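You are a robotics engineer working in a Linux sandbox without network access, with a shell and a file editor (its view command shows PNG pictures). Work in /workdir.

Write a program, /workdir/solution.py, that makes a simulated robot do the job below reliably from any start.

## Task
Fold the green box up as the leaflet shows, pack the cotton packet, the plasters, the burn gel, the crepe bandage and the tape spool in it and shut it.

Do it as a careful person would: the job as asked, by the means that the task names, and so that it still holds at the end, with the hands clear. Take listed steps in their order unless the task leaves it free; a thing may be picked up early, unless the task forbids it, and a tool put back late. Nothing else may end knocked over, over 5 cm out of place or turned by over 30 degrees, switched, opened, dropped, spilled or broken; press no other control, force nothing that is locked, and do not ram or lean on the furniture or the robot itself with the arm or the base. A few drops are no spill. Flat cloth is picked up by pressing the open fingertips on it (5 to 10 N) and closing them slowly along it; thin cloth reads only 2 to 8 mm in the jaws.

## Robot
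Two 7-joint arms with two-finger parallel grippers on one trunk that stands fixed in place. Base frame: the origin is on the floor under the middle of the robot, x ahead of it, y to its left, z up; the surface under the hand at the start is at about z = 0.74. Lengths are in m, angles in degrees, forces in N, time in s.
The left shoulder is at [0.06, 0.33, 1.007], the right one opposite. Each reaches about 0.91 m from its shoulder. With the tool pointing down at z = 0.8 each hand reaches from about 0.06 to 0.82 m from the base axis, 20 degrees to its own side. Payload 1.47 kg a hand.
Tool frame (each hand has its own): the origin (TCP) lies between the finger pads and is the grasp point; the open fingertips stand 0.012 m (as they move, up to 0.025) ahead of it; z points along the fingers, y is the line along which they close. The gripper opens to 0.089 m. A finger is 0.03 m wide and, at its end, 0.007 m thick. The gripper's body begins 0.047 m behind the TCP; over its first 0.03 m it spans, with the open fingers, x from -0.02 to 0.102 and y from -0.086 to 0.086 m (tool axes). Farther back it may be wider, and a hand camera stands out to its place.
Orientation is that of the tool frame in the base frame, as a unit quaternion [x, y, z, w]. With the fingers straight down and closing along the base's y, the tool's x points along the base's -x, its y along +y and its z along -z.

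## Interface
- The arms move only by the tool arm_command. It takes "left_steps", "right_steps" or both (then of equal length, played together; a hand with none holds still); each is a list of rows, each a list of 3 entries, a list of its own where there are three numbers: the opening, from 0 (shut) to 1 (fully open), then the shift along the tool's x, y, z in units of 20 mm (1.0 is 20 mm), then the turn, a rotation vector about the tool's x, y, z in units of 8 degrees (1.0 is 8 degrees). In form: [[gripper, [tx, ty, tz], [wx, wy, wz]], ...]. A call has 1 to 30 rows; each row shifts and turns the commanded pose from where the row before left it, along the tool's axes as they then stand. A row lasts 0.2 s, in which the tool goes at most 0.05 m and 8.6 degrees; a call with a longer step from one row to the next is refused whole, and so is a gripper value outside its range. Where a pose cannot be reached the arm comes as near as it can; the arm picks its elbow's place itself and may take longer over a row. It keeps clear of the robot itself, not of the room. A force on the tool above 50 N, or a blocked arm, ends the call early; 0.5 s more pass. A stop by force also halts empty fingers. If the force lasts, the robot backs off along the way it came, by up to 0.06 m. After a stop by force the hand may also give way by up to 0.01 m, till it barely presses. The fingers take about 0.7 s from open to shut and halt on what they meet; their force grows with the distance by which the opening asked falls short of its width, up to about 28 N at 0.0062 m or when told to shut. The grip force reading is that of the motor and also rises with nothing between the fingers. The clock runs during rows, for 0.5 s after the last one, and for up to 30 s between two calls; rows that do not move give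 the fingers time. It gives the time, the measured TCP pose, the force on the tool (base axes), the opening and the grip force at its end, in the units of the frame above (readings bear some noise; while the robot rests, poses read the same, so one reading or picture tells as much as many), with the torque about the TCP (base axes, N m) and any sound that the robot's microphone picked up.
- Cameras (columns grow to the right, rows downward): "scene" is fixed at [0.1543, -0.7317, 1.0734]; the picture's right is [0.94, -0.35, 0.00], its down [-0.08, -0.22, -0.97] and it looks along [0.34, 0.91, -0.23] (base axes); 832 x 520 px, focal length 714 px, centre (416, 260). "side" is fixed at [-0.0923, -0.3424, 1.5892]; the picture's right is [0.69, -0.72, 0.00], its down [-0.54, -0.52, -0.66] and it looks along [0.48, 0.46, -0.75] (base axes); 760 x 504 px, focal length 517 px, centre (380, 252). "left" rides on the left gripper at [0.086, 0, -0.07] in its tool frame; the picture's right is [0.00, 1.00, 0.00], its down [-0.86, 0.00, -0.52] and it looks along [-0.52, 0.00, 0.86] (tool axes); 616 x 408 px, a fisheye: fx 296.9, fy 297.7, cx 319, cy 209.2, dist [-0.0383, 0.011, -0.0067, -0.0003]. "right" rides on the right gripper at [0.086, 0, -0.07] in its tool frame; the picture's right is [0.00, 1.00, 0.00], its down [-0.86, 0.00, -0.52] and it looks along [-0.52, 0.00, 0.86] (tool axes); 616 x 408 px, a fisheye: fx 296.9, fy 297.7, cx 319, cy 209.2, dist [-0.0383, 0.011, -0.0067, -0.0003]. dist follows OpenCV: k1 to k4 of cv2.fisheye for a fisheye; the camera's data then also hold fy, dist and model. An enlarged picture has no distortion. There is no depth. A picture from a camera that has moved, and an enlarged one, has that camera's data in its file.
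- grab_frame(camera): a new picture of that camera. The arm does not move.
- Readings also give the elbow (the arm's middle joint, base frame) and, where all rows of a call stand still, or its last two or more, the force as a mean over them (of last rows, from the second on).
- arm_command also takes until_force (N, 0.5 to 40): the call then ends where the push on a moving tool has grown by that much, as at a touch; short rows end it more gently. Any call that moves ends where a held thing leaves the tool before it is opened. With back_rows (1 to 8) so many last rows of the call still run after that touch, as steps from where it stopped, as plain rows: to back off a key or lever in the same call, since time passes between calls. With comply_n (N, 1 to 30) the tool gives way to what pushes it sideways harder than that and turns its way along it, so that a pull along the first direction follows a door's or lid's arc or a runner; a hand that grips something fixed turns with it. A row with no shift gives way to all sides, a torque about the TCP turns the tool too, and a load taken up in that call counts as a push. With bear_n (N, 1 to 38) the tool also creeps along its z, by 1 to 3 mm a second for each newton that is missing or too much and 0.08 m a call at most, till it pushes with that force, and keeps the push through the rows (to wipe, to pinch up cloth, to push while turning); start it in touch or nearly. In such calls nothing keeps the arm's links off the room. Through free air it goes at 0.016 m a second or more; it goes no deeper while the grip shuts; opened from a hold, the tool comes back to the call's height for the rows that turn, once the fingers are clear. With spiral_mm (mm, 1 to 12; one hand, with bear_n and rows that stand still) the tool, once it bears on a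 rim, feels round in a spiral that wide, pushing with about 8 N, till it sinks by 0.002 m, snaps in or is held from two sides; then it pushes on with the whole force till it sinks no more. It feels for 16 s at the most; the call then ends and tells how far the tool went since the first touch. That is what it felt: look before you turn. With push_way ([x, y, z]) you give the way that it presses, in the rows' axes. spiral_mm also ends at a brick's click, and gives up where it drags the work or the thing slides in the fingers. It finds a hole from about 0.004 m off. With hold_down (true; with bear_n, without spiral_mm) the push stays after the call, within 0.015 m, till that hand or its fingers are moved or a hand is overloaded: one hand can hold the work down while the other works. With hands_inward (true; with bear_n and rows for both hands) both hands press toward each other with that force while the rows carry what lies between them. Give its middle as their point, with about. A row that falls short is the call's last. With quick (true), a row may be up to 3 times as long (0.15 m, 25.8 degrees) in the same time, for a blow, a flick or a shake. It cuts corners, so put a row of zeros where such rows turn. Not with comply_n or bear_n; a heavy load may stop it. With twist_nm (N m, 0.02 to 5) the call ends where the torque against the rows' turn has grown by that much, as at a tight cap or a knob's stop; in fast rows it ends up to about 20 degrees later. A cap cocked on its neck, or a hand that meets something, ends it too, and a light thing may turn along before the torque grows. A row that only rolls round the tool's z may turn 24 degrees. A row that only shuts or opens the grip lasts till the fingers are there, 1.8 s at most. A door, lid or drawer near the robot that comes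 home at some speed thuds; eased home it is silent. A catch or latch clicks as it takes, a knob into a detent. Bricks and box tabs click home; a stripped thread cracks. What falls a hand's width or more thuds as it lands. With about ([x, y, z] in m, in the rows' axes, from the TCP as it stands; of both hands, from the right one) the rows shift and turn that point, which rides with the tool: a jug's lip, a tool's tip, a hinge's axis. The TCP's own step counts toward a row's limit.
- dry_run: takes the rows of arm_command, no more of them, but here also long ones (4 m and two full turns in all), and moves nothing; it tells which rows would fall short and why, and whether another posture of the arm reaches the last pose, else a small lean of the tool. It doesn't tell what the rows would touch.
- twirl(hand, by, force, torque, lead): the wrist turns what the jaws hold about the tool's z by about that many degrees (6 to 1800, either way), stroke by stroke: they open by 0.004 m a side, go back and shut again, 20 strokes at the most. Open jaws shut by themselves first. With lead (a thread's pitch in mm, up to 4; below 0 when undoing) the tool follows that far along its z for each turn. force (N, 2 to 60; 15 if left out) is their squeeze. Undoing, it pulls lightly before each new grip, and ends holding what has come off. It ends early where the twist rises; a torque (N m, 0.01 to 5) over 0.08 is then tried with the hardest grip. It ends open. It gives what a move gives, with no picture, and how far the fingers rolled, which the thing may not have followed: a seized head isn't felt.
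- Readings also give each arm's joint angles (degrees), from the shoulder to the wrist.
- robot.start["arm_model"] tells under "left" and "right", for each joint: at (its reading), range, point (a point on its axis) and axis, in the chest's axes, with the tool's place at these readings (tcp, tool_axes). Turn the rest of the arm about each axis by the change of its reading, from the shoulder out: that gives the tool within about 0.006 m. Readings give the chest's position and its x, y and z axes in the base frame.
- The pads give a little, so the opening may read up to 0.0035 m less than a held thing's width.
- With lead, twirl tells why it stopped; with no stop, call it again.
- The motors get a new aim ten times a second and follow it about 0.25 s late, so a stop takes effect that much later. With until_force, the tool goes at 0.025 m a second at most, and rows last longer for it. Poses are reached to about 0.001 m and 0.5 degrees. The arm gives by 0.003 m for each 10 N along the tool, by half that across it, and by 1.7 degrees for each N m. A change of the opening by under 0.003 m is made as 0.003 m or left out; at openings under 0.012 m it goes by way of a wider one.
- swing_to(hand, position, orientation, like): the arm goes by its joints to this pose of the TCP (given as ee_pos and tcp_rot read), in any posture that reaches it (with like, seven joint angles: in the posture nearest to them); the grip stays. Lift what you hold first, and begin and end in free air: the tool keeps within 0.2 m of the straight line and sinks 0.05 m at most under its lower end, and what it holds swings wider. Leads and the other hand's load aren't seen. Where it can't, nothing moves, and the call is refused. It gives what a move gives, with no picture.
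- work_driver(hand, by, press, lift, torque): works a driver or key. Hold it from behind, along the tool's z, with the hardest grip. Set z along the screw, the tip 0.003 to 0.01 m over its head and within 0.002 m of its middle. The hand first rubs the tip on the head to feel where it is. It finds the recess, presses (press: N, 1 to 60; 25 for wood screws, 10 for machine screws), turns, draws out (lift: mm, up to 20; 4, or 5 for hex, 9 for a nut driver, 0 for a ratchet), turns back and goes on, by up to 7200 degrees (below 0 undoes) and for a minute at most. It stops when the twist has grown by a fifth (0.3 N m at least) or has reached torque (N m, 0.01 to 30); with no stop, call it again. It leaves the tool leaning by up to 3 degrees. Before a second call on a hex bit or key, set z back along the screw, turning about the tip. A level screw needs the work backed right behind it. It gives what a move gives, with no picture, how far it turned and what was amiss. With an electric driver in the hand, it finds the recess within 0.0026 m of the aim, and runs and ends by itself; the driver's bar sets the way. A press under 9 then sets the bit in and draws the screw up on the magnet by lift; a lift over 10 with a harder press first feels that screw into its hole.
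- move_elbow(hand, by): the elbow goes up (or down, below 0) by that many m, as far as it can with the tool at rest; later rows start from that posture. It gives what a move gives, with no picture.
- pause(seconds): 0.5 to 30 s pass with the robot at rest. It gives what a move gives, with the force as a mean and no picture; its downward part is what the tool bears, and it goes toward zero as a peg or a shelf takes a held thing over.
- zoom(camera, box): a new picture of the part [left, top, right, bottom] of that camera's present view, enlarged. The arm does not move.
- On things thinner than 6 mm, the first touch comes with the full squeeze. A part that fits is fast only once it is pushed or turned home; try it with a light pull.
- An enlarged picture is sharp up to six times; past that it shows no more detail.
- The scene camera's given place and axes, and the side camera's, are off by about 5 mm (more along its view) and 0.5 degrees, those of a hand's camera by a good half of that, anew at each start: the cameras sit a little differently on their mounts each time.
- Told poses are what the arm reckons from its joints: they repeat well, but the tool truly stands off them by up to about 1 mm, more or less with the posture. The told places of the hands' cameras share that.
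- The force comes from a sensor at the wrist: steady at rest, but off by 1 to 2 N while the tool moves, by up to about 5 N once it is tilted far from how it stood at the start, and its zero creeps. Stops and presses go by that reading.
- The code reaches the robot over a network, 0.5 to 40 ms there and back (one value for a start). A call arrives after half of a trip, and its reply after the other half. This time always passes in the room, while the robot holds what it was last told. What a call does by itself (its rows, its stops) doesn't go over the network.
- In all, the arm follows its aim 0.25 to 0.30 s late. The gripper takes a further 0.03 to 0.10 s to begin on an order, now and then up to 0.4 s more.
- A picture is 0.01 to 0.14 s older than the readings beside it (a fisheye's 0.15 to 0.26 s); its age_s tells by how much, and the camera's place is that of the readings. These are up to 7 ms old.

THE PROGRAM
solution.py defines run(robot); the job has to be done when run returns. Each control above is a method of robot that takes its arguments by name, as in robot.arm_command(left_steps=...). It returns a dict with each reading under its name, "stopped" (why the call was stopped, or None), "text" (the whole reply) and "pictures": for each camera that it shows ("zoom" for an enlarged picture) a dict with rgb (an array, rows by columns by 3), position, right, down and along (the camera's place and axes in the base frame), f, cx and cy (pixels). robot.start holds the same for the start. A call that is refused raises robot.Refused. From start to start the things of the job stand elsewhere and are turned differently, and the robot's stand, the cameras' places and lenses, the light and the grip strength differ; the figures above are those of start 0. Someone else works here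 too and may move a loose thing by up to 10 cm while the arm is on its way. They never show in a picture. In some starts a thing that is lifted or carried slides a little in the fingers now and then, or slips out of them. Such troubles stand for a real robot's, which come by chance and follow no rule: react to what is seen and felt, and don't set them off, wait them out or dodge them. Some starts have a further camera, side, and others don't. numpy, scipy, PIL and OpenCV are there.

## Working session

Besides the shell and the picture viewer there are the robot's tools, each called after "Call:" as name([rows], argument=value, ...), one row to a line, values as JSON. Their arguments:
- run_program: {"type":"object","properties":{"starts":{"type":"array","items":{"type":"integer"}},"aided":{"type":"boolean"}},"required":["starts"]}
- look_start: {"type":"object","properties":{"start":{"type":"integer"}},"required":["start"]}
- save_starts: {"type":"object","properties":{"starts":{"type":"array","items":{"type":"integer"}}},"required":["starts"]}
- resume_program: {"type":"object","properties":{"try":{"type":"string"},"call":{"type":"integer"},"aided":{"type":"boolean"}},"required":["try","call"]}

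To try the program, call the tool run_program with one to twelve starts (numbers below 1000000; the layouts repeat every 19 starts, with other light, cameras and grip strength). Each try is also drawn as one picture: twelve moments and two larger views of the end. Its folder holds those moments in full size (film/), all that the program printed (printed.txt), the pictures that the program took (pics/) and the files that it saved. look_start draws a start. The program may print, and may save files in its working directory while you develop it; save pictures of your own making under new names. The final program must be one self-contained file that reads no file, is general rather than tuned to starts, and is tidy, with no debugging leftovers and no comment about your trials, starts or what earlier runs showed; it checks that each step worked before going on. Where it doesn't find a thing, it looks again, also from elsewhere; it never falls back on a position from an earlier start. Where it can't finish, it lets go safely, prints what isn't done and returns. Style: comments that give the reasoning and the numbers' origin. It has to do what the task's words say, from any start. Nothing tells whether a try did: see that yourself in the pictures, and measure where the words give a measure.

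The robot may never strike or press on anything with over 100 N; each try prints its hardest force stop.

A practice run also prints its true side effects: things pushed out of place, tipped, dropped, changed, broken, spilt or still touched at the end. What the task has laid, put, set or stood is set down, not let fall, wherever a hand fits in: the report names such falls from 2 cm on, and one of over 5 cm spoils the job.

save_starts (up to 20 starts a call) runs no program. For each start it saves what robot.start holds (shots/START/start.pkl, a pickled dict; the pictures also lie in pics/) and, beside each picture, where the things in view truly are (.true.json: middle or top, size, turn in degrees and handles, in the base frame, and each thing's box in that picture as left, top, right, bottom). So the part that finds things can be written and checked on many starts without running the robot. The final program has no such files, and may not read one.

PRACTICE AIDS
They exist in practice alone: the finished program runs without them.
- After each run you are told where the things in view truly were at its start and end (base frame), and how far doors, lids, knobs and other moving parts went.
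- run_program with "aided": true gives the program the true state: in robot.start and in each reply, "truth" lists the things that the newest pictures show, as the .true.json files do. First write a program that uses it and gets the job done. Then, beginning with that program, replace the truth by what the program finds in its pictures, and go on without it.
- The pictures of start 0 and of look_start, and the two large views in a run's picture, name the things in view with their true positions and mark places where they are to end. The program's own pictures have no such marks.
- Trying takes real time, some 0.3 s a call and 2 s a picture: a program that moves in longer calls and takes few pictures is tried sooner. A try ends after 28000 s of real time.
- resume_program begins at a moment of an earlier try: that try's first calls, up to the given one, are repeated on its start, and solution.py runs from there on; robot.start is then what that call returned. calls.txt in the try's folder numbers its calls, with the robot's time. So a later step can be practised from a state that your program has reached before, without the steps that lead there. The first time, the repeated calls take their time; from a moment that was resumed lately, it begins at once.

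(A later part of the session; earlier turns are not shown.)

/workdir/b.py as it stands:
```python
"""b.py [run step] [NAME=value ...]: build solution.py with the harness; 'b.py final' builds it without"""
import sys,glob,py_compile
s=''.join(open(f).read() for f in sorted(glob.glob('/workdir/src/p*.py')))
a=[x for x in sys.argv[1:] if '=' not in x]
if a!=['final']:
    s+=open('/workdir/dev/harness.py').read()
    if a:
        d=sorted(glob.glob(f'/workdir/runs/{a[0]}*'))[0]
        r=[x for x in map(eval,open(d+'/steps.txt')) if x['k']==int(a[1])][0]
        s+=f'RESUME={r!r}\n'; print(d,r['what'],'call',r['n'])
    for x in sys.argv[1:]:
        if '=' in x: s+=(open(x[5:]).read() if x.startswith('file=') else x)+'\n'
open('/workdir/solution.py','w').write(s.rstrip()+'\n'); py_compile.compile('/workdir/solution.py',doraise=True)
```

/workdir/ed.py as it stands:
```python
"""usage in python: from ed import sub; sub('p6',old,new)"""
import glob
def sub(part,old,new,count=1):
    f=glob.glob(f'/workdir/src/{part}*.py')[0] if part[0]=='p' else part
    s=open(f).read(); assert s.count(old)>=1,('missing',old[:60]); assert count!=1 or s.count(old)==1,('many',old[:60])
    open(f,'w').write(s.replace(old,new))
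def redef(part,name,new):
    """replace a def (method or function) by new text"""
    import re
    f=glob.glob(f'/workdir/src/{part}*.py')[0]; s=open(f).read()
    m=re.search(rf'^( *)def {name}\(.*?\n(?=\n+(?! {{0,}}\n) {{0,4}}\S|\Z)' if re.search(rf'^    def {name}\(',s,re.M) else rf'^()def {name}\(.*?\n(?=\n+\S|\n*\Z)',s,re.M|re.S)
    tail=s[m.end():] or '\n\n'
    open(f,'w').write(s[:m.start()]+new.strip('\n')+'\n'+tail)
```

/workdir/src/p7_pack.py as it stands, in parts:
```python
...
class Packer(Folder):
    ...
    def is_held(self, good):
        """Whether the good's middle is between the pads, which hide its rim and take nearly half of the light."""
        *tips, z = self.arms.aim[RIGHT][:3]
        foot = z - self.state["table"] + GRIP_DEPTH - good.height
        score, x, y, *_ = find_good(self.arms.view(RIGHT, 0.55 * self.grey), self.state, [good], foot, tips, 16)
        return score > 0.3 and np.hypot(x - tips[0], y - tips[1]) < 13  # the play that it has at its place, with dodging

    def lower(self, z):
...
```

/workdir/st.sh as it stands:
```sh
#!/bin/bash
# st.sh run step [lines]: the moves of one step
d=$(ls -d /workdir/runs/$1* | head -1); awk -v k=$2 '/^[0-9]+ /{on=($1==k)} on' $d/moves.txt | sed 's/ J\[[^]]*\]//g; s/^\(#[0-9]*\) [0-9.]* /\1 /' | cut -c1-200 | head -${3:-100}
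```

Call:
run_program(starts=[2009,2010,2011,2012,2013,2014], aided=true)

```text
start 2009: the program ran to its end; ended at 1148 s after 808 calls; force stops 0; side effects: none; picture: runs/129_start2009/film.png
truly, at the start (base frame, m): green box middle [0.445, 0.154, 0.741], turned -110.0 degrees; cotton packet middle [0.513, -0.055, 0.761], turned -75.0 degrees; green box inside top [0.446, 0.153, 0.743], turned -110.0 degrees; plasters middle [0.442, -0.154, 0.759], turned -89.0 degrees; burn gel middle [0.329, -0.12, 0.76], turned -79.0 degrees; crepe bandage middle [0.524, -0.151, 0.761], turned -83.0 degrees; tape spool middle [0.416, -0.059, 0.758], turned -83.0 degrees; goods board middle [0.427, -0.108, 0.744], turned -83.0 degrees; green box right side middle [0.403, 0.038, 0.741], turned to -0.0 degrees (shut 90.0, open 0.0); green box right front ear middle [0.307, 0.073, 0.741], turned to 0.0 degrees (shut 90.0, open 0.0); green box front wall middle [0.348, 0.189, 0.741], turned to -0.0 degrees (shut 90.0, open 0.0); green box wall top middle [0.319, 0.199, 0.741], turned to -0.0 degrees (shut 90.0, open 0.0); green box inner wall middle [0.292, 0.209, 0.741], turned to -0.0 degrees (shut 90.0, open 0.0); green box right back ear middle [0.5, 0.004, 0.741], turned to -0.0 degrees (shut 90.0, open 0.0); green box back wall middle [0.542, 0.119, 0.741], turned to 0.0 degrees (shut 90.0, open 0.0); green box left side middle [0.486, 0.27, 0.741], turned to -0.0 degrees (shut 90.0, open 0.0)
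truly, at the end (base frame, m): green box middle [0.391, 0.152, 0.741], turned -92.0 degrees; cotton packet middle [0.369, 0.208, 0.755], turned 0.0 degrees; green box inside top [0.393, 0.152, 0.743], turned -92.0 degrees; plasters middle [0.365, 0.092, 0.753], turned -2.0 degrees; burn gel middle [0.38, 0.148, 0.757], turned 9.0 degrees; crepe bandage middle [0.439, 0.198, 0.755], turned -5.0 degrees; tape spool middle [0.434, 0.102, 0.752], turned 9.0 degrees; green box left lid wing middle [0.398, 0.244, 0.775], turned to 89.9 degrees (shut 90.0, open 0.0); green box right lid wing middle [0.393, 0.06, 0.775], turned to 91.1 degrees (shut 90.0, open 0.0); goods board middle [0.426, -0.107, 0.744], turned -83.0 degrees; green box left side middle [0.394, 0.247, 0.768], turned to 91.3 degrees (shut 90.0, open 0.0); green box right side middle [0.389, 0.055, 0.768], turned to 90.5 degrees (shut 90.0, open 0.0); green box left back ear middle [0.467, 0.216, 0.767], turned to 89.5 degrees (shut 90.0, open 0.0); green box right back ear middle [0.463, 0.083, 0.768], turned to 89.5 degrees (shut 90.0, open 0.0); green box lid middle [0.399, 0.151, 0.795], turned to 92.1 degrees (shut 90.0, open 0.0); green box back wall middle [0.469, 0.149, 0.768], turned to 87.6 degrees (shut 90.0, open 0.0)
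truly, parts that move: green box right side turns from 90 (shut) to 0 (open) degrees: -0 at the start, -0 to 158.5 on the way, 90.5 at the end; green box right front ear turns from 90 (shut) to 0 (open) degrees: 0 at the start, -70.6 to 163.4 on the way, 89.6 at the end; green box front wall turns from 90 (shut) to 0 (open) degrees: -0 at the start, -0 to 90.6 on the way, 89.5 at the end; green box wall top turns from 90 (shut) to 0 (open) degrees: -0 at the start, -0 to 97.6 on the way, 91.5 at the end; green box inner wall turns from 90 (shut) to 0 (open) degrees: -0 at the start, -1.3 to 110.3 on the way, 87.7 at the end; green box right back ear turns from 90 (shut) to 0 (open) degrees: -0 at the start, -70.5 to 167.4 on the way, 89.5 at the end; green box back wall turns from 90 (shut) to 0 (open) degrees: 0 at the start, 0 to 87.6 on the way, 87.6 at the end; green box left side turns from 90 (shut) to 0 (open) degrees: -0 at the start, -0 to 156.9 on the way, 91.3 at the end
Not right yet: bringing the blank into reach.
Trouble with packing the cotton packet: test drop
Trouble with packing the cotton packet: the jaws closed on nothing
Trouble with packing the plasters: test drop
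Trouble with packing the burn gel: test drop
Trouble with packing the crepe bandage: test drop
Trouble with packing the tape spool: test drop
The box is folded, packed and shut.

start 2010: the program ran to its end; ended at 1193 s after 833 calls; force stops 0; side effects: none; picture: runs/129_start2010/film.png
truly, at the start (base frame, m): green box middle [0.367, 0.153, 0.741], turned -87.0 degrees; cotton packet middle [0.504, -0.051, 0.761], turned -73.0 degrees; green box inside top [0.368, 0.153, 0.743], turned -87.0 degrees; plasters middle [0.437, -0.152, 0.759], turned -87.0 degrees; burn gel middle [0.323, -0.121, 0.76], turned -77.0 degrees; crepe bandage middle [0.519, -0.146, 0.761], turned -81.0 degrees; tape spool middle [0.407, -0.058, 0.758], turned -81.0 degrees; goods board middle [0.42, -0.106, 0.744], turned -81.0 degrees; green box back wall middle [0.47, 0.159, 0.741], turned to -0.0 degrees (shut 90.0, open 0.0); green box right back ear middle [0.477, 0.037, 0.741], turned to 0.0 degrees (shut 90.0, open 0.0); green box right side middle [0.374, 0.03, 0.741], turned to 0.0 degrees (shut 90.0, open 0.0); green box lid middle [0.568, 0.165, 0.741], turned to 0.0 degrees (shut 90.0, open 0.0); green box left back ear middle [0.462, 0.282, 0.741], turned to 0.0 degrees (shut 90.0, open 0.0); green box right lid wing middle [0.578, 0.054, 0.741], turned to 0.0 degrees (shut 90.0, open 0.0); green box left side middle [0.359, 0.276, 0.741], turned to 0.0 degrees (shut 90.0, open 0.0); green box front wall middle [0.264, 0.147, 0.741], turned to -0.0 degrees (shut 90.0, open 0.0)
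truly, at the end (base frame, m): green box middle [0.389, 0.159, 0.741], turned -90.0 degrees; cotton packet middle [0.366, 0.213, 0.755], turned 1.0 degrees; green box inside top [0.391, 0.159, 0.743], turned -90.0 degrees; plasters middle [0.365, 0.098, 0.753], turned 0.0 degrees; burn gel middle [0.379, 0.153, 0.757], turned 10.0 degrees; crepe bandage middle [0.435, 0.209, 0.764], turned -167.0 degrees; tape spool middle [0.432, 0.111, 0.752], turned 81.0 degrees; green box right lid wing middle [0.394, 0.068, 0.774], turned to 91.2 degrees (shut 90.0, open 0.0); green box left lid wing middle [0.393, 0.251, 0.774], turned to 89.5 degrees (shut 90.0, open 0.0); green box right side middle [0.39, 0.063, 0.768], turned to 90.4 degrees (shut 90.0, open 0.0); green box left side middle [0.389, 0.255, 0.768], turned to 91.3 degrees (shut 90.0, open 0.0); goods board middle [0.42, -0.106, 0.744], turned -81.0 degrees; green box right back ear middle [0.463, 0.092, 0.768], turned to 89.5 degrees (shut 90.0, open 0.0); green box left back ear middle [0.462, 0.226, 0.767], turned to 89.5 degrees (shut 90.0, open 0.0); green box lid middle [0.396, 0.159, 0.794], turned to 92.6 degrees (shut 90.0, open 0.0); green box back wall middle [0.467, 0.159, 0.768], turned to 87.6 degrees (shut 90.0, open 0.0)
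truly, parts that move: green box back wall turns from 90 (shut) to 0 (open) degrees: -0 at the start, -0.1 to 87.6 on the way, 87.6 at the end; green box right back ear turns from 90 (shut) to 0 (open) degrees: 0 at the start, -68.2 to 167 on the way, 89.5 at the end; green box right side turns from 90 (shut) to 0 (open) degrees: 0 at the start, 0 to 157.7 on the way, 90.4 at the end; green box lid turns from 90 (shut) to 0 (open) degrees: 0 at the start, -0.7 to 92.6 on the way, 92.6 at the end; green box left back ear turns from 90 (shut) to 0 (open) degrees: 0 at the start, -68.2 to 165.4 on the way, 89.5 at the end; green box right lid wing turns from 90 (shut) to 0 (open) degrees: 0 at the start, 0 to 155.6 on the way, 91.2 at the end; green box left side turns from 90 (shut) to 0 (open) degrees: 0 at the start, 0 to 157.7 on the way, 91.3 at the end; green box front wall turns from 90 (shut) to 0 (open) degrees: -0 at the start, -0 to 90.6 on the way, 89.5 at the end
Trouble with packing the cotton packet: a finger came down on something
Trouble with packing the cotton packet: test drop
Trouble with packing the plasters: test drop
Trouble with packing the burn gel: it slipped out of the fingers
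Trouble with packing the burn gel: test drop
Trouble with packing the crepe bandage: test drop
Trouble with packing the tape spool: test drop
The box is folded, packed and shut.

start 2011: the program ran to its end; ended at 1058 s after 745 calls; force stops 0; side effects: plasters was let fall 5 cm into its place; picture: runs/129_start2011/film.png
truly, at the start (base frame, m): green box middle [0.388, 0.188, 0.741], turned -118.0 degrees; cotton packet middle [0.485, -0.068, 0.761], turned -78.0 degrees; green box inside top [0.39, 0.187, 0.743], turned -118.0 degrees; plasters middle [0.409, -0.163, 0.759], turned -92.0 degrees; burn gel middle [0.298, -0.122, 0.76], turned -82.0 degrees; crepe bandage middle [0.491, -0.164, 0.761], turned -86.0 degrees; tape spool middle [0.387, -0.067, 0.758], turned -86.0 degrees; green box left side middle [0.446, 0.297, 0.741], turned to -0.0 degrees (shut 90.0, open 0.0); green box left back ear middle [0.536, 0.248, 0.741], turned to 0.0 degrees (shut 90.0, open 0.0); green box back wall middle [0.479, 0.139, 0.741], turned to -0.0 degrees (shut 90.0, open 0.0); green box left front ear middle [0.355, 0.345, 0.741], turned to -0.0 degrees (shut 90.0, open 0.0); goods board middle [0.396, -0.116, 0.744], turned -86.0 degrees; green box left lid wing middle [0.621, 0.191, 0.741], turned to 0.0 degrees (shut 90.0, open 0.0); green box front wall middle [0.297, 0.236, 0.741], turned to -0.0 degrees (shut 90.0, open 0.0); green box lid middle [0.566, 0.093, 0.741], turned to -0.0 degrees (shut 90.0, open 0.0); green box wall top middle [0.271, 0.251, 0.741], turned to -0.0 degrees (shut 90.0, open 0.0)
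truly, at the end (base frame, m): green box middle [0.392, 0.155, 0.741], turned -90.0 degrees; cotton packet middle [0.37, 0.2, 0.755], turned 0.0 degrees; green box inside top [0.394, 0.155, 0.743], turned -90.0 degrees; plasters middle [0.365, -0.006, 0.761], turned 3.0 degrees; burn gel middle [0.298, -0.123, 0.76], turned -82.0 degrees; crepe bandage middle [0.491, -0.164, 0.761], turned -86.0 degrees; tape spool middle [0.387, -0.067, 0.758], turned -86.0 degrees; green box left lid wing middle [0.557, 0.246, 0.836], turned to 91.8 degrees (shut 90.0, open 0.0); green box right lid wing middle [0.557, 0.063, 0.836], turned to 91.0 degrees (shut 90.0, open 0.0); green box left side middle [0.392, 0.251, 0.768], turned to 91.3 degrees (shut 90.0, open 0.0); green box left back ear middle [0.466, 0.221, 0.767], turned to 88.4 degrees (shut 90.0, open 0.0); green box lid flap middle [0.622, 0.155, 0.884], turned to 55.8 degrees (shut 90.0, open 0.0); green box right side middle [0.392, 0.059, 0.768], turned to 90.6 degrees (shut 90.0, open 0.0); green box lid middle [0.567, 0.155, 0.818], turned to -0.4 degrees (shut 90.0, open 0.0); green box right back ear middle [0.465, 0.088, 0.768], turned to 89.4 degrees (shut 90.0, open 0.0); green box left front ear middle [0.319, 0.222, 0.767], turned to 89.6 degrees (shut 90.0, open 0.0)
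truly, parts that move: green box left side turns from 90 (shut) to 0 (open) degrees: -0 at the start, -0 to 156.5 on the way, 91.3 at the end; green box left back ear turns from 90 (shut) to 0 (open) degrees: 0 at the start, -64.1 to 165.2 on the way, 88.4 at the end; green box back wall turns from 90 (shut) to 0 (open) degrees: -0 at the start, -0 to 41 on the way, 38.2 at the end; green box left front ear turns from 90 (shut) to 0 (open) degrees: -0 at the start, -64.2 to 162.9 on the way, 89.6 at the end; green box left lid wing turns from 90 (shut) to 0 (open) degrees: 0 at the start, 0 to 154.1 on the way, 91.8 at the end; green box front wall turns from 90 (shut) to 0 (open) degrees: -0 at the start, -0 to 90.6 on the way, 89.5 at the end; green box lid turns from 90 (shut) to 0 (open) degrees: -0 at the start, -0.4 to 0.1 on the way, -0.4 at the end; green box wall top turns from 90 (shut) to 0 (open) degrees: -0 at the start, -0 to 97.7 on the way, 92.5 at the end
Trouble with packing the cotton packet: test drop
Trouble with packing the cotton packet: it stood on edge
Trouble with packing the plasters: it slipped out of the fingers
Trouble with packing the plasters: test drop
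Trouble with packing the plasters: it is not held well enough to go into its place
Trouble with packing the plasters: it is not held well enough to go into its place
Trouble with packing the plasters: it is not held well enough to go into its place
Trouble with packing the plasters: it is not held well enough to go into its place
Trouble with packing the plasters: it is not held well enough to go into its place
Trouble with packing the plasters: it is not held well enough to go into its place
Stopped: packing the plasters failed. Not done: packing the plasters; making room for the burn gel; packing the burn gel; packing the crepe bandage; packing the tape spool; checking the packed goods; shutting the lid.

start 2012: the program ran to its end; ended at 1212 s after 812 calls; force stops 0; side effects: none; picture: runs/129_start2012/film.png
truly, at the start (base frame, m): green box middle [0.406, 0.213, 0.741], turned -92.0 degrees; cotton packet middle [0.473, -0.077, 0.761], turned -86.0 degrees; green box inside top [0.408, 0.213, 0.743], turned -92.0 degrees; plasters middle [0.385, -0.161, 0.759], turned -100.0 degrees; burn gel middle [0.28, -0.105, 0.76], turned -90.0 degrees; crepe bandage middle [0.466, -0.173, 0.761], turned -94.0 degrees; tape spool middle [0.377, -0.062, 0.758], turned -94.0 degrees; green box back wall middle [0.509, 0.21, 0.741], turned to -0.0 degrees (shut 90.0, open 0.0); green box right side middle [0.402, 0.09, 0.741], turned to 0.0 degrees (shut 90.0, open 0.0); green box front wall middle [0.303, 0.217, 0.741], turned to -0.0 degrees (shut 90.0, open 0.0); goods board middle [0.378, -0.112, 0.744], turned -94.0 degrees; green box right back ear middle [0.504, 0.087, 0.741], turned to 0.0 degrees (shut 90.0, open 0.0); green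 box left side middle [0.41, 0.336, 0.741], turned to 0.0 degrees (shut 90.0, open 0.0); green box wall top middle [0.273, 0.218, 0.741], turned to -0.0 degrees (shut 90.0, open 0.0); green box right front ear middle [0.299, 0.094, 0.741], turned to -0.0 degrees (shut 90.0, open 0.0); green box left back ear middle [0.513, 0.333, 0.741], turned to 0.0 degrees (shut 90.0, open 0.0)
truly, at the end (base frame, m): green box middle [0.391, 0.141, 0.741], turned -89.0 degrees; cotton packet middle [0.367, 0.194, 0.755], turned 2.0 degrees; green box inside top [0.393, 0.141, 0.743], turned -89.0 degrees; plasters middle [0.367, 0.078, 0.753], turned 1.0 degrees; burn gel middle [0.379, 0.134, 0.757], turned 11.0 degrees; crepe bandage middle [0.437, 0.191, 0.764], turned -166.0 degrees; tape spool middle [0.434, 0.093, 0.752], turned 101.0 degrees; green box left lid wing middle [0.393, 0.233, 0.774], turned to 90.1 degrees (shut 90.0, open 0.0); green box right lid wing middle [0.397, 0.049, 0.774], turned to 89.2 degrees (shut 90.0, open 0.0); green box left side middle [0.389, 0.237, 0.768], turned to 91.4 degrees (shut 90.0, open 0.0); green box right side middle [0.393, 0.044, 0.768], turned to 90.3 degrees (shut 90.0, open 0.0); green box left back ear middle [0.463, 0.209, 0.767], turned to 89.5 degrees (shut 90.0, open 0.0); green box right back ear middle [0.466, 0.076, 0.768], turned to 89.5 degrees (shut 90.0, open 0.0); goods board middle [0.378, -0.112, 0.744], turned -94.0 degrees; green box lid middle [0.398, 0.141, 0.795], turned to 92.3 degrees (shut 90.0, open 0.0); green box back wall middle [0.469, 0.143, 0.768], turned to 87.6 degrees (shut 90.0, open 0.0)
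truly, parts that move: green box back wall turns from 90 (shut) to 0 (open) degrees: -0 at the start, -0.2 to 87.6 on the way, 87.6 at the end; green box right side turns from 90 (shut) to 0 (open) degrees: 0 at the start, 0 to 156.8 on the way, 90.3 at the end; green box front wall turns from 90 (shut) to 0 (open) degrees: -0 at the start, -0 to 90.6 on the way, 89.5 at the end; green box right back ear turns from 90 (shut) to 0 (open) degrees: 0 at the start, -65.3 to 168 on the way, 89.5 at the end; green box left side turns from 90 (shut) to 0 (open) degrees: 0 at the start, 0 to 157.6 on the way, 91.4 at the end; green box wall top turns from 90 (shut) to 0 (open) degrees: -0 at the start, -0 to 97.6 on the way, 93.5 at the end; green box right front ear turns from 90 (shut) to 0 (open) degrees: -0 at the start, -65.4 to 163.3 on the way, 89.6 at the end; green box left back ear turns from 90 (shut) to 0 (open) degrees: 0 at the start, -68 to 164.4 on the way, 89.5 at the end
Trouble with packing the cotton packet: test drop
Trouble with packing the plasters: test drop
Trouble with packing the burn gel: test drop
Trouble with packing the crepe bandage: test drop
Trouble with packing the crepe bandage: it is not held well enough to go into its place
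Trouble with packing the tape spool: test drop
The box is folded, packed and shut.

start 2013: the program ran to its end; ended at 1215 s after 848 calls; force stops 0; side effects: none; picture: runs/129_start2013/film.png
truly, at the start (base frame, m): green box middle [0.443, 0.185, 0.741], turned -101.0 degrees; cotton packet middle [0.452, -0.088, 0.761], turned -78.0 degrees; green box inside top [0.444, 0.184, 0.743], turned -101.0 degrees; plasters middle [0.378, -0.184, 0.759], turned -92.0 degrees; burn gel middle [0.266, -0.145, 0.76], turned -82.0 degrees; crepe bandage middle [0.46, -0.184, 0.761], turned -86.0 degrees; tape spool middle [0.355, -0.088, 0.758], turned -86.0 degrees; green box right front ear middle [0.319, 0.083, 0.741], turned to -0.0 degrees (shut 90.0, open 0.0); green box right side middle [0.42, 0.064, 0.741], turned to 0.0 degrees (shut 90.0, open 0.0); green box front wall middle [0.341, 0.204, 0.741], turned to -0.0 degrees (shut 90.0, open 0.0); green box wall top middle [0.312, 0.21, 0.741], turned to -0.0 degrees (shut 90.0, open 0.0); green box inner wall middle [0.283, 0.215, 0.741], turned to -0.0 degrees (shut 90.0, open 0.0); goods board middle [0.364, -0.137, 0.744], turned -86.0 degrees; green box right back ear middle [0.52, 0.045, 0.741], turned to 0.0 degrees (shut 90.0, open 0.0); green box back wall middle [0.544, 0.165, 0.741], turned to -0.0 degrees (shut 90.0, open 0.0); green box left front ear middle [0.365, 0.325, 0.741], turned to -0.0 degrees (shut 90.0, open 0.0)
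truly, at the end (base frame, m): green box middle [0.39, 0.157, 0.741], turned -90.0 degrees; cotton packet middle [0.368, 0.211, 0.755], turned 1.0 degrees; green box inside top [0.392, 0.157, 0.743], turned -90.0 degrees; plasters middle [0.366, 0.095, 0.753], turned 0.0 degrees; burn gel middle [0.38, 0.151, 0.757], turned 10.0 degrees; crepe bandage middle [0.435, 0.206, 0.764], turned -167.0 degrees; tape spool middle [0.432, 0.109, 0.752], turned 85.0 degrees; green box left lid wing middle [0.394, 0.249, 0.773], turned to 89.8 degrees (shut 90.0, open 0.0); green box right lid wing middle [0.395, 0.065, 0.773], turned to 89.8 degrees (shut 90.0, open 0.0); green box left side middle [0.389, 0.253, 0.768], turned to 91.3 degrees (shut 90.0, open 0.0); green box left back ear middle [0.463, 0.224, 0.767], turned to 89.5 degrees (shut 90.0, open 0.0); green box right side middle [0.391, 0.06, 0.768], turned to 90.3 degrees (shut 90.0, open 0.0); green box right back ear middle [0.464, 0.09, 0.768], turned to 89.5 degrees (shut 90.0, open 0.0); goods board middle [0.364, -0.137, 0.744], turned -86.0 degrees; green box lid middle [0.397, 0.157, 0.794], turned to 93.0 degrees (shut 90.0, open 0.0); green box back wall middle [0.468, 0.157, 0.768], turned to 87.6 degrees (shut 90.0, open 0.0)
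truly, parts that move: green box right front ear turns from 90 (shut) to 0 (open) degrees: -0 at the start, -66.6 to 163.3 on the way, 89.6 at the end; green box right side turns from 90 (shut) to 0 (open) degrees: 0 at the start, 0 to 157.2 on the way, 90.3 at the end; green box front wall turns from 90 (shut) to 0 (open) degrees: -0 at the start, -0 to 90.6 on the way, 89.5 at the end; green box wall top turns from 90 (shut) to 0 (open) degrees: -0 at the start, -0 to 97.8 on the way, 91.5 at the end; green box inner wall turns from 90 (shut) to 0 (open) degrees: -0 at the start, -0.7 to 110.8 on the way, 87.7 at the end; green box right back ear turns from 90 (shut) to 0 (open) degrees: 0 at the start, -66.5 to 166.5 on the way, 89.5 at the end; green box back wall turns from 90 (shut) to 0 (open) degrees: -0 at the start, -0.3 to 87.6 on the way, 87.6 at the end; green box left front ear turns from 90 (shut) to 0 (open) degrees: -0 at the start, -69.8 to 162.4 on the way, 89.6 at the end
Trouble with packing the cotton packet: test drop
Trouble with packing the cotton packet: the jaws closed on nothing
Trouble with packing the cotton packet: it slipped out of the fingers
Trouble with packing the plasters: test drop
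Trouble with packing the burn gel: test drop
Trouble with packing the crepe bandage: test drop
Trouble with packing the tape spool: test drop
The box is folded, packed and shut.

start 2014: the program ran to its end; ended at 1152 s after 798 calls; force stops 0; side effects: tape spool was let fall 4 cm into its place; picture: runs/129_start2014/film.png
truly, at the start (base frame, m): green box middle [0.381, 0.213, 0.741], turned -107.0 degrees; cotton packet middle [0.455, -0.082, 0.761], turned -82.0 degrees; green box inside top [0.383, 0.213, 0.743], turned -107.0 degrees; plasters middle [0.373, -0.172, 0.759], turned -96.0 degrees; burn gel middle [0.265, -0.123, 0.76], turned -86.0 degrees; crepe bandage middle [0.455, -0.178, 0.761], turned -90.0 degrees; tape spool middle [0.358, -0.074, 0.758], turned -90.0 degrees; green box back wall middle [0.48, 0.183, 0.741], turned to -0.0 degrees (shut 90.0, open 0.0); goods board middle [0.363, -0.124, 0.744], turned -90.0 degrees; green box right back ear middle [0.443, 0.065, 0.741], turned to 0.0 degrees (shut 90.0, open 0.0); green box right side middle [0.345, 0.095, 0.741], turned to 0.0 degrees (shut 90.0, open 0.0); green box lid middle [0.574, 0.153, 0.741], turned to 0.0 degrees (shut 90.0, open 0.0); green box left back ear middle [0.516, 0.3, 0.741], turned to 0.0 degrees (shut 90.0, open 0.0); green box left side middle [0.418, 0.331, 0.741], turned to 0.0 degrees (shut 90.0, open 0.0); green box front wall middle [0.283, 0.244, 0.741], turned to -0.0 degrees (shut 90.0, open 0.0); green box right lid wing middle [0.544, 0.045, 0.741], turned to 0.0 degrees (shut 90.0, open 0.0)
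truly, at the end (base frame, m): green box middle [0.39, 0.143, 0.741], turned -89.0 degrees; cotton packet middle [0.367, 0.196, 0.755], turned 1.0 degrees; green box inside top [0.392, 0.143, 0.743], turned -89.0 degrees; plasters middle [0.366, 0.079, 0.753], turned 1.0 degrees; burn gel middle [0.378, 0.136, 0.754], turned 10.0 degrees; crepe bandage middle [0.436, 0.195, 0.764], turned -166.0 degrees; tape spool middle [0.434, 0.094, 0.752], turned 26.0 degrees; green box left lid wing middle [0.392, 0.235, 0.774], turned to 89.7 degrees (shut 90.0, open 0.0); green box right lid wing middle [0.396, 0.051, 0.774], turned to 89.5 degrees (shut 90.0, open 0.0); green box left side middle [0.388, 0.239, 0.768], turned to 91.3 degrees (shut 90.0, open 0.0); green box right side middle [0.393, 0.047, 0.768], turned to 91.3 degrees (shut 90.0, open 0.0); green box left back ear middle [0.462, 0.211, 0.767], turned to 89.5 degrees (shut 90.0, open 0.0); green box right back ear middle [0.465, 0.078, 0.767], turned to 89.5 degrees (shut 90.0, open 0.0); goods board middle [0.363, -0.124, 0.744], turned -90.0 degrees; green box lid middle [0.398, 0.143, 0.794], turned to 92.4 degrees (shut 90.0, open 0.0); green box back wall middle [0.468, 0.145, 0.768], turned to 87.6 degrees (shut 90.0, open 0.0)
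truly, parts that move: green box back wall turns from 90 (shut) to 0 (open) degrees: -0 at the start, -0.2 to 87.6 on the way, 87.6 at the end; green box right back ear turns from 90 (shut) to 0 (open) degrees: 0 at the start, -68.1 to 167.2 on the way, 89.5 at the end; green box right side turns from 90 (shut) to 0 (open) degrees: 0 at the start, 0 to 157.7 on the way, 91.3 at the end; green box lid turns from 90 (shut) to 0 (open) degrees: 0 at the start, -0.8 to 92.4 on the way, 92.4 at the end; green box left back ear turns from 90 (shut) to 0 (open) degrees: 0 at the start, -68.1 to 164.4 on the way, 89.5 at the end; green box left side turns from 90 (shut) to 0 (open) degrees: 0 at the start, 0 to 157.7 on the way, 91.3 at the end; green box front wall turns from 90 (shut) to 0 (open) degrees: -0 at the start, -0 to 90.6 on the way, 89.5 at the end; green box right lid wing turns from 90 (shut) to 0 (open) degrees: 0 at the start, 0 to 152.1 on the way, 89.5 at the end
Trouble with packing the cotton packet: test drop
Trouble with packing the plasters: test drop
Trouble with packing the burn gel: test drop
Trouble with packing the crepe bandage: test drop
Trouble with packing the crepe bandage: it is no longer where it was
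Trouble with packing the tape spool: test drop
The box is folded, packed and shut.
```

```bash
cd /workdir && for s in 2009 2010 2011 2012 2013 2014; do echo $s; grep -E 'DROP|THEN' runs/129_start$s/log.txt | sed 's/ age.*//; s/ yaw.*//' | paste - - | sed 's/THEN.*->/=>/; s/DROP//' ; done; ./st.sh 129_start2011 20 400 | awk '/test drop/{on=1} on' | head -64 | cut -c1-130
```

```text
2009
   cotton packet [-21,-114.2] -> [-18.8,-163.2] z 19.0 tilt 165	  => [-18.8,-163.2] z 19.0 tilt 165
   plasters [-24,-87.9] -> [-23.7,-81.7] z 24.0 tilt 90	  => [-23.9,-50.7] z 13.0 tilt 180
   burn gel [-11,-112.1] -> [-10.1,-122.2] z 14.0 tilt 90	  => [-10.1,-122.2] z 14.0 tilt 90
   crepe bandage [46,-94.5] -> [40,-52.4] z 15.0 tilt 180	  => [40,-52.4] z 15.0 tilt 180
   tape spool [43,-91.4] -> [42.9,-51.4] z 12.0 tilt 180	  => [42.9,-51.4] z 12.0 tilt 180
2010
   cotton packet [-21,-100.8] -> [-19.3,-152.1] z 17.0 tilt 168	  => [-19.3,-152.1] z 17.0 tilt 168
   plasters [-24,-90.8] -> [-24.4,-52] z 13.0 tilt 180	  => [-24.4,-52] z 13.0 tilt 180
   burn gel [-11,-86.2] -> [-20.5,-66.4] z 37.0 tilt 90	  => [-20.6,-25.4] z 37.0 tilt 90
   crepe bandage [46,-96.4] -> [43.8,-96.5] z 67.0 tilt 0	  => [36.7,-121.5] z 21.0 tilt 90
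   tape spool [43,-102.4] -> [38.2,-128.1] z 9.0 tilt 180	  => [38.2,-128.1] z 9.0 tilt 180
2011
   cotton packet [-21,-87.9] -> [-21.4,-72.7] z 29.0 tilt 90	  => [-20.4,-68.7] z 29.0 tilt 90
   plasters [-24,-110.9] -> [-19.1,-123.4] z 21.0 tilt 90	  => [-18.9,-166.4] z 21.0 tilt 90
2012
   cotton packet [-21,-84.5] -> [-23.9,-25.5] z 15.0 tilt 180	  => [-23.9,-25.5] z 15.0 tilt 180
   plasters [-24,-87.7] -> [-26.3,-49.1] z 13.0 tilt 180	  => [-26.3,-49.1] z 13.0 tilt 180
   burn gel [-11,-103.4] -> [-3.1,-128.3] z 14.0 tilt 90	  => [-3.1,-128.3] z 14.0 tilt 90
   crepe bandage [46,-111.3] -> [38.9,-126.9] z 21.0 tilt 90	  => [38.9,-127.9] z 21.0 tilt 90
   tape spool [43,-101.3] -> [40,-101.3] z 76.0 tilt 0	  => [40,-101.3] z 76.0 tilt 0
2013
   cotton packet [-21,-110.4] -> [-23,-129.1] z 26.0 tilt 90	  => [-23.9,-182.1] z 18.0 tilt 167
   plasters [-24,-99] -> [-25.7,-140.1] z 10.0 tilt 180	  => [-25.7,-140.1] z 10.0 tilt 180
   burn gel [-11,-114.5] -> [-9.3,-133.9] z 14.0 tilt 90	  => [-9.3,-133.9] z 14.0 tilt 90
   crepe bandage [46,-105.9] -> [47.9,-114.1] z 21.0 tilt 90	  => [47.9,-114.1] z 21.0 tilt 90
   tape spool [43,-96.7] -> [42.5,-95.8] z 63.0 tilt 1	  => [40.3,-108.8] z 9.0 tilt 180
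2014
   cotton packet [-21,-113.6] -> [-23.5,-162.9] z 17.0 tilt 169	  => [-23.5,-162.9] z 17.0 tilt 169
   plasters [-24,-85.8] -> [-25.2,-77.6] z 24.0 tilt 90	  => [-24.9,-46.6] z 13.0 tilt 180
   burn gel [-11,-111.4] -> [-8.4,-154.6] z 11.0 tilt 180	  => [-8.4,-154.6] z 11.0 tilt 180
   crepe bandage [46,-104.2] -> [44.2,-112.9] z 21.0 tilt 90	  => [44.2,-113.9] z 21.0 tilt 90
   tape spool [43,-84.1] -> [42.9,-36.9] z 12.0 tilt 180	  => [42.9,-36.9] z 12.0 tilt 180
>> Trouble with packing the plasters: test drop
#510 L [-1.1,238.3,202.2] F [-0.2,-0.1,0] g88.7/0.1 
#511 R [-23.9,-155.5,65.2] F [-0.1,-0.4,0.4] g12.0/0.0 
#512 L [-1.1,238.3,253.2] F [-0.2,0.1,-0.2] g88.7/0.1 
#513 R [-24,-156.3,253.4] F [0,-0.4,0.1] g12.0/0.1 
#514 L [47.5,135,253.8] F [-0.1,-0.3,0.2] g88.7/0.0 
#515 R [49.5,-184.9,241.1] F [0.2,-0.2,0.2] g12.0/0.2 
#516 R [59.4,-265.5,200.3] F [-0.6,-0.1,0.4] g88.7/0.0 
#517 R [59.4,-264.6,200.2] F [-0.4,-0.2,0] g88.7/0.0 
#518 L [0,239.6,203.5] F [-0.2,0.3,-0.2] g88.7/0.0 
#519 R [59.4,-265.6,200] F [0,-0.1,0] g88.7/0.0 
  search 71 [378.5,-13.7,-175.2] (20,42) 9.0
#522 R [-67.8,-169.8,98.9] F [0,0,-0.2] g19.6/0.0 
  hover 69 [374.2,-10.7,5] (20,42) 9.0
#525 R [-17,-165.3,67.6] F [0.1,-0.4,0] g0.0/16.2 
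#526 R [-16.2,-165.7,41.6] F [0.2,0.1,0.1] g0.0/16.6 row 15 (right hand): the force on the tool changed by as mu
  top 19 [349.1,3.4,17.6] (42,20) 21.6
  top 36 [371.8,-10.7,-6.5] (42,20) 21.6
  top 74 [371.6,-10.7,4.8] (20,42) -0.4
#527 R [-19.5,-166.2,51.6] F [0.3,-0.3,-0.2] g34.8/0.0 
#528 R [-19.5,-165.7,29.8] F [0,-0.4,0] g34.8/0.0 
#529 R [-19.4,-166.1,29.8] F [0,-0.3,-0.2] g26.0/0.1 
#530 R [-19.4,-166.1,29.7] F [-0.1,-0.3,-0.2] g22.8/0.1 
#531 R [-19.4,-166.1,29.7] F [-0.1,-0.5,-0.1] g19.9/0.4 
#532 R [-19.4,-166.1,29.7] F [0.1,-0.3,0.2] g19.6/6.0 
   moved plasters [0,0,46] 90
#533 R [-19.8,-166.4,75.3] F [0,-0.1,-0.5] g19.6/6.6 
#534 R [-24.3,-157,75.1] F [0.1,-0.1,-0.3] g19.6/6.8 
  look 537 [391,155,-0] q1.00 err [-0.7,0.4,-0.2]
  held 55 [384.4,-0.9,-180] (20,42) 45.0
   moved plasters [4,-10,23] 90
#539 R [-19.9,-165.9,97.8] F [0.4,-0.4,-0.5] g19.6/6.4 
>> Trouble with packing the plasters: it is not held well enough to go into its place
   moved plasters [0,0,-68] 90
#540 R [-19.4,-166.2,28.7] F [-0.1,0,-0.2] g19.6/7.2 row 16 (right hand): the force on the tool changed by as mu
#541 R [-19.3,-166.1,28.9] F [0.1,-0.1,-0.1] g25.3/0.1 
#542 R [-19.1,-166,101.1] F [0.3,0.2,-0.4] g25.3/0.0 
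#543 L [0.7,239.5,203.5] F [-0.2,0.2,-0.2] g88.7/0.1 
#544 R [-18.9,-165.8,101.5] F [0.1,-0.3,-0.2] g37.2/0.0 
#545 L [0.5,239.3,253.1] F [-0.3,0.1,-0.5] g88.7/0.1 
#546 R [-18.9,-164.9,254.3] F [0.4,0.2,-0.5] g37.2/0.1 
#547 L [47.9,134.6,253.6] F [-0.4,0,0.1] g88.7/0.0 
#548 R [49.3,-185.4,240.9] F [0.1,0.1,-0.1] g37.2/0.0 
#549 R [59.7,-264.4,200.1] F [-0.1,0.1,0.4] g88.7/0.1 
#550 R [60,-264.5,200.4] F [-0.2,-0.4,0.1] g88.7/0.0 
#551 L [-0.2,239.9,202.9] F [0.4,0,0] g88.7/0.0 
#552 R [58.5,-265.6,199.3] F [0.3,0.3,-0.1] g88.7/0.1 
  search 71 [379,-13.7,-175.2] (20,42) 9.0
#555 R [-66.3,-169.5,99.4] F [-0.1,-0.4,-0.6] g19.9/0.1 
  hover 68 [374.6,-11.2,4.9] (20,42) 9.0
#558 R [-15.9,-165.1,67.2] F [0.6,0.4,0.5] g0.0/14.9 
#559 R [-15.9,-165.3,41.7] F [-0.1,0.1,0.2] g0.0/14.9 row 15 (right hand): the force on the tool changed by as mu
  top 24 [349,2.4,19.2] (42,20) 21.7
  top 36 [372.4,-10.8,-7.8] (42,20) 21.7
  top 73 [372.3,-10.8,4.9] (20,42) -0.3
#560 R [-18.2,-166.5,51.3] F [0.1,0.2,0.1] g34.8/0.1 
#561 R [-18.2,-166.2,30.1] F [0,0.3,0] g34.8/0.0 
#562 R [-18.2,-166.2,29.6] F [-0.1,0.1,0.2] g26.0/0.0 
#563 R [-18.2,-166.2,29.5] F [0.1,0.3,0.1] g22.8/0.0 
#564 R [-18.2,-166.2,29.5] F [0.2,0.1,0.1] g19.9/0.2 
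#565 R [-18.2,-166.2,29.5] F [0.1,0.2,0.2] g19.6/6.7 
   moved plasters [0,0,46] 90
#566 R [-18.8,-166.3,75.2] F [0.1,-0.1,-0.2] g19.6/6.5 
#567 R [-24,-156.5,75.1] F [0.4,0.1,-0.3] g19.6/6.2 
```

```bash
cd /workdir && python3 - <<'E'
from ed import *
sub('p7','''        return score > 0.3 and np.hypot(x - tips[0], y - tips[1]) < 13  # the play that it has at its place, with dodging
''','''        play = 13 + 3 * self.retries  # what its place allows, with dodging; a tumbled good's middle is less sure
        return score > 0.3 and np.hypot(x - tips[0], y - tips[1]) < play
''')
E
grep -h "held" runs/129_*/log.txt | grep -v Trouble | awk '{print $4,$2}' | sort | awk '{a[$1]=a[$1]" "$2} END{for(k in a) print k,a[k]}'; ./st.sh 129_start2012 23 400 | awk '/test drop/{on=1} on' | grep -v '^#.* L ' | sed -n 6,32p | cut -c1-120; python3 b.py 129_start2011 20 SETTLE=1
```

```text
(48,18)  61 65 67 68 69 78 84 85 87 89
(42,25)  57 67 70 74 74 74
(28,22)  59 59 60 60 61 74
(25,42)  55 62 62 65 77
(51,24)  54 56 56 58 59 60 70 71 72 73 74 75 79
(22,28)  51 54 56 61
(42,20)  57 58 59 60 61 62 63 66 68 74 77
(20,42)  53 54 54 54 55 55
#637 R [51.2,-258.6,199.5] F [-0.4,0.2,0.1] g88.7/0.0 
#639 R [49.8,-257.8,200.7] F [0.1,-0.3,0.4] g88.7/0.0 
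  search 75 [435.6,16.6,-190] (42,25) 9.0
#642 R [-13.4,-129,100.1] F [-0.1,0.3,0] g20.1/0.0 
  hover 80 [437.3,18.7,-3.2] (25,42) 9.0
#645 R [42.4,-128.6,67.3] F [0.3,0.1,-0.1] g0.0/23.2 
#646 R [43.6,-129,41] F [0.1,-0.1,0.1] g0.0/22.4 row 16 (right hand): the force on the tool changed by as mu
  top 67 [435.7,18.6,-190] (42,25) 16.0
  top 86 [435.3,19.1,-3.9] (25,42) -1.0
#647 R [40.5,-129.4,50.8] F [0.1,-0.3,-0.2] g40.1/0.1 
#648 R [40.9,-128.9,46.8] F [0.2,-0.4,0.5] g40.1/0.0 row 4 (right hand): the force on the tool changed by as muc
#649 R [41.2,-128.5,46.7] F [-0.9,-1.3,3.5] g40.1/0.0 
#650 R [40.3,-132,50.9] F [0.3,-0.1,-0.3] g40.1/0.1 
#651 R [40.8,-131.9,46.8] F [-0.1,-0.5,0.4] g40.1/0.1 row 5 (right hand): the force on the tool changed by as muc
#652 R [40.8,-131.7,46.6] F [0.2,-1.2,3.2] g40.1/0.1 
#653 R [40.1,-134.7,50.8] F [0.3,0,0] g40.1/0.0 
#654 R [40.2,-134.7,28.6] F [0.1,-0.3,0.1] g40.1/0.0 
#655 R [40,-135,29] F [0.1,-0.1,0.1] g30.9/0.1 
#656 R [40,-135,28.8] F [0.2,-0.1,0.1] g27.9/0.0 
#657 R [40,-135,28.7] F [0.1,0,0.1] g24.8/0.1 
#658 R [40.1,-135,29] F [0.1,-0.3,0.6] g22.4/2.2 
#659 R [40.1,-135,29.2] F [-0.1,-0.3,0.7] g20.7/6.1 
   moved crepe bandage [0,0,68] 90
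#660 R [39.8,-135.1,97.5] F [0.1,-0.2,-0.1] g20.7/5.9 
  look 663 [389,144,2] q0.96 err [-0.4,-0.6,0.4]
  held 55 [450.7,8.7,167.1] (25,42) 67.4
#665 R [39.9,-132.6,97.1] F [0.3,-0.3,-0.1] g20.7/5.9 
/workdir/runs/129_start2011 packing the plasters call 451
```

```bash
cd /workdir && python3 - <<'E'
from ed import *
sub('p7','play = 13 + 3 * self.retries','play = 13 + 6 * self.retries')
E
python3 b.py final && cp solution.py dev/final_130.py && awk 'length>128' solution.py; python3 -m pyflakes solution.py 2>&1 | head; wc -l solution.py
```

```text
python3.13: No module named pyflakes
1482 solution.py
```

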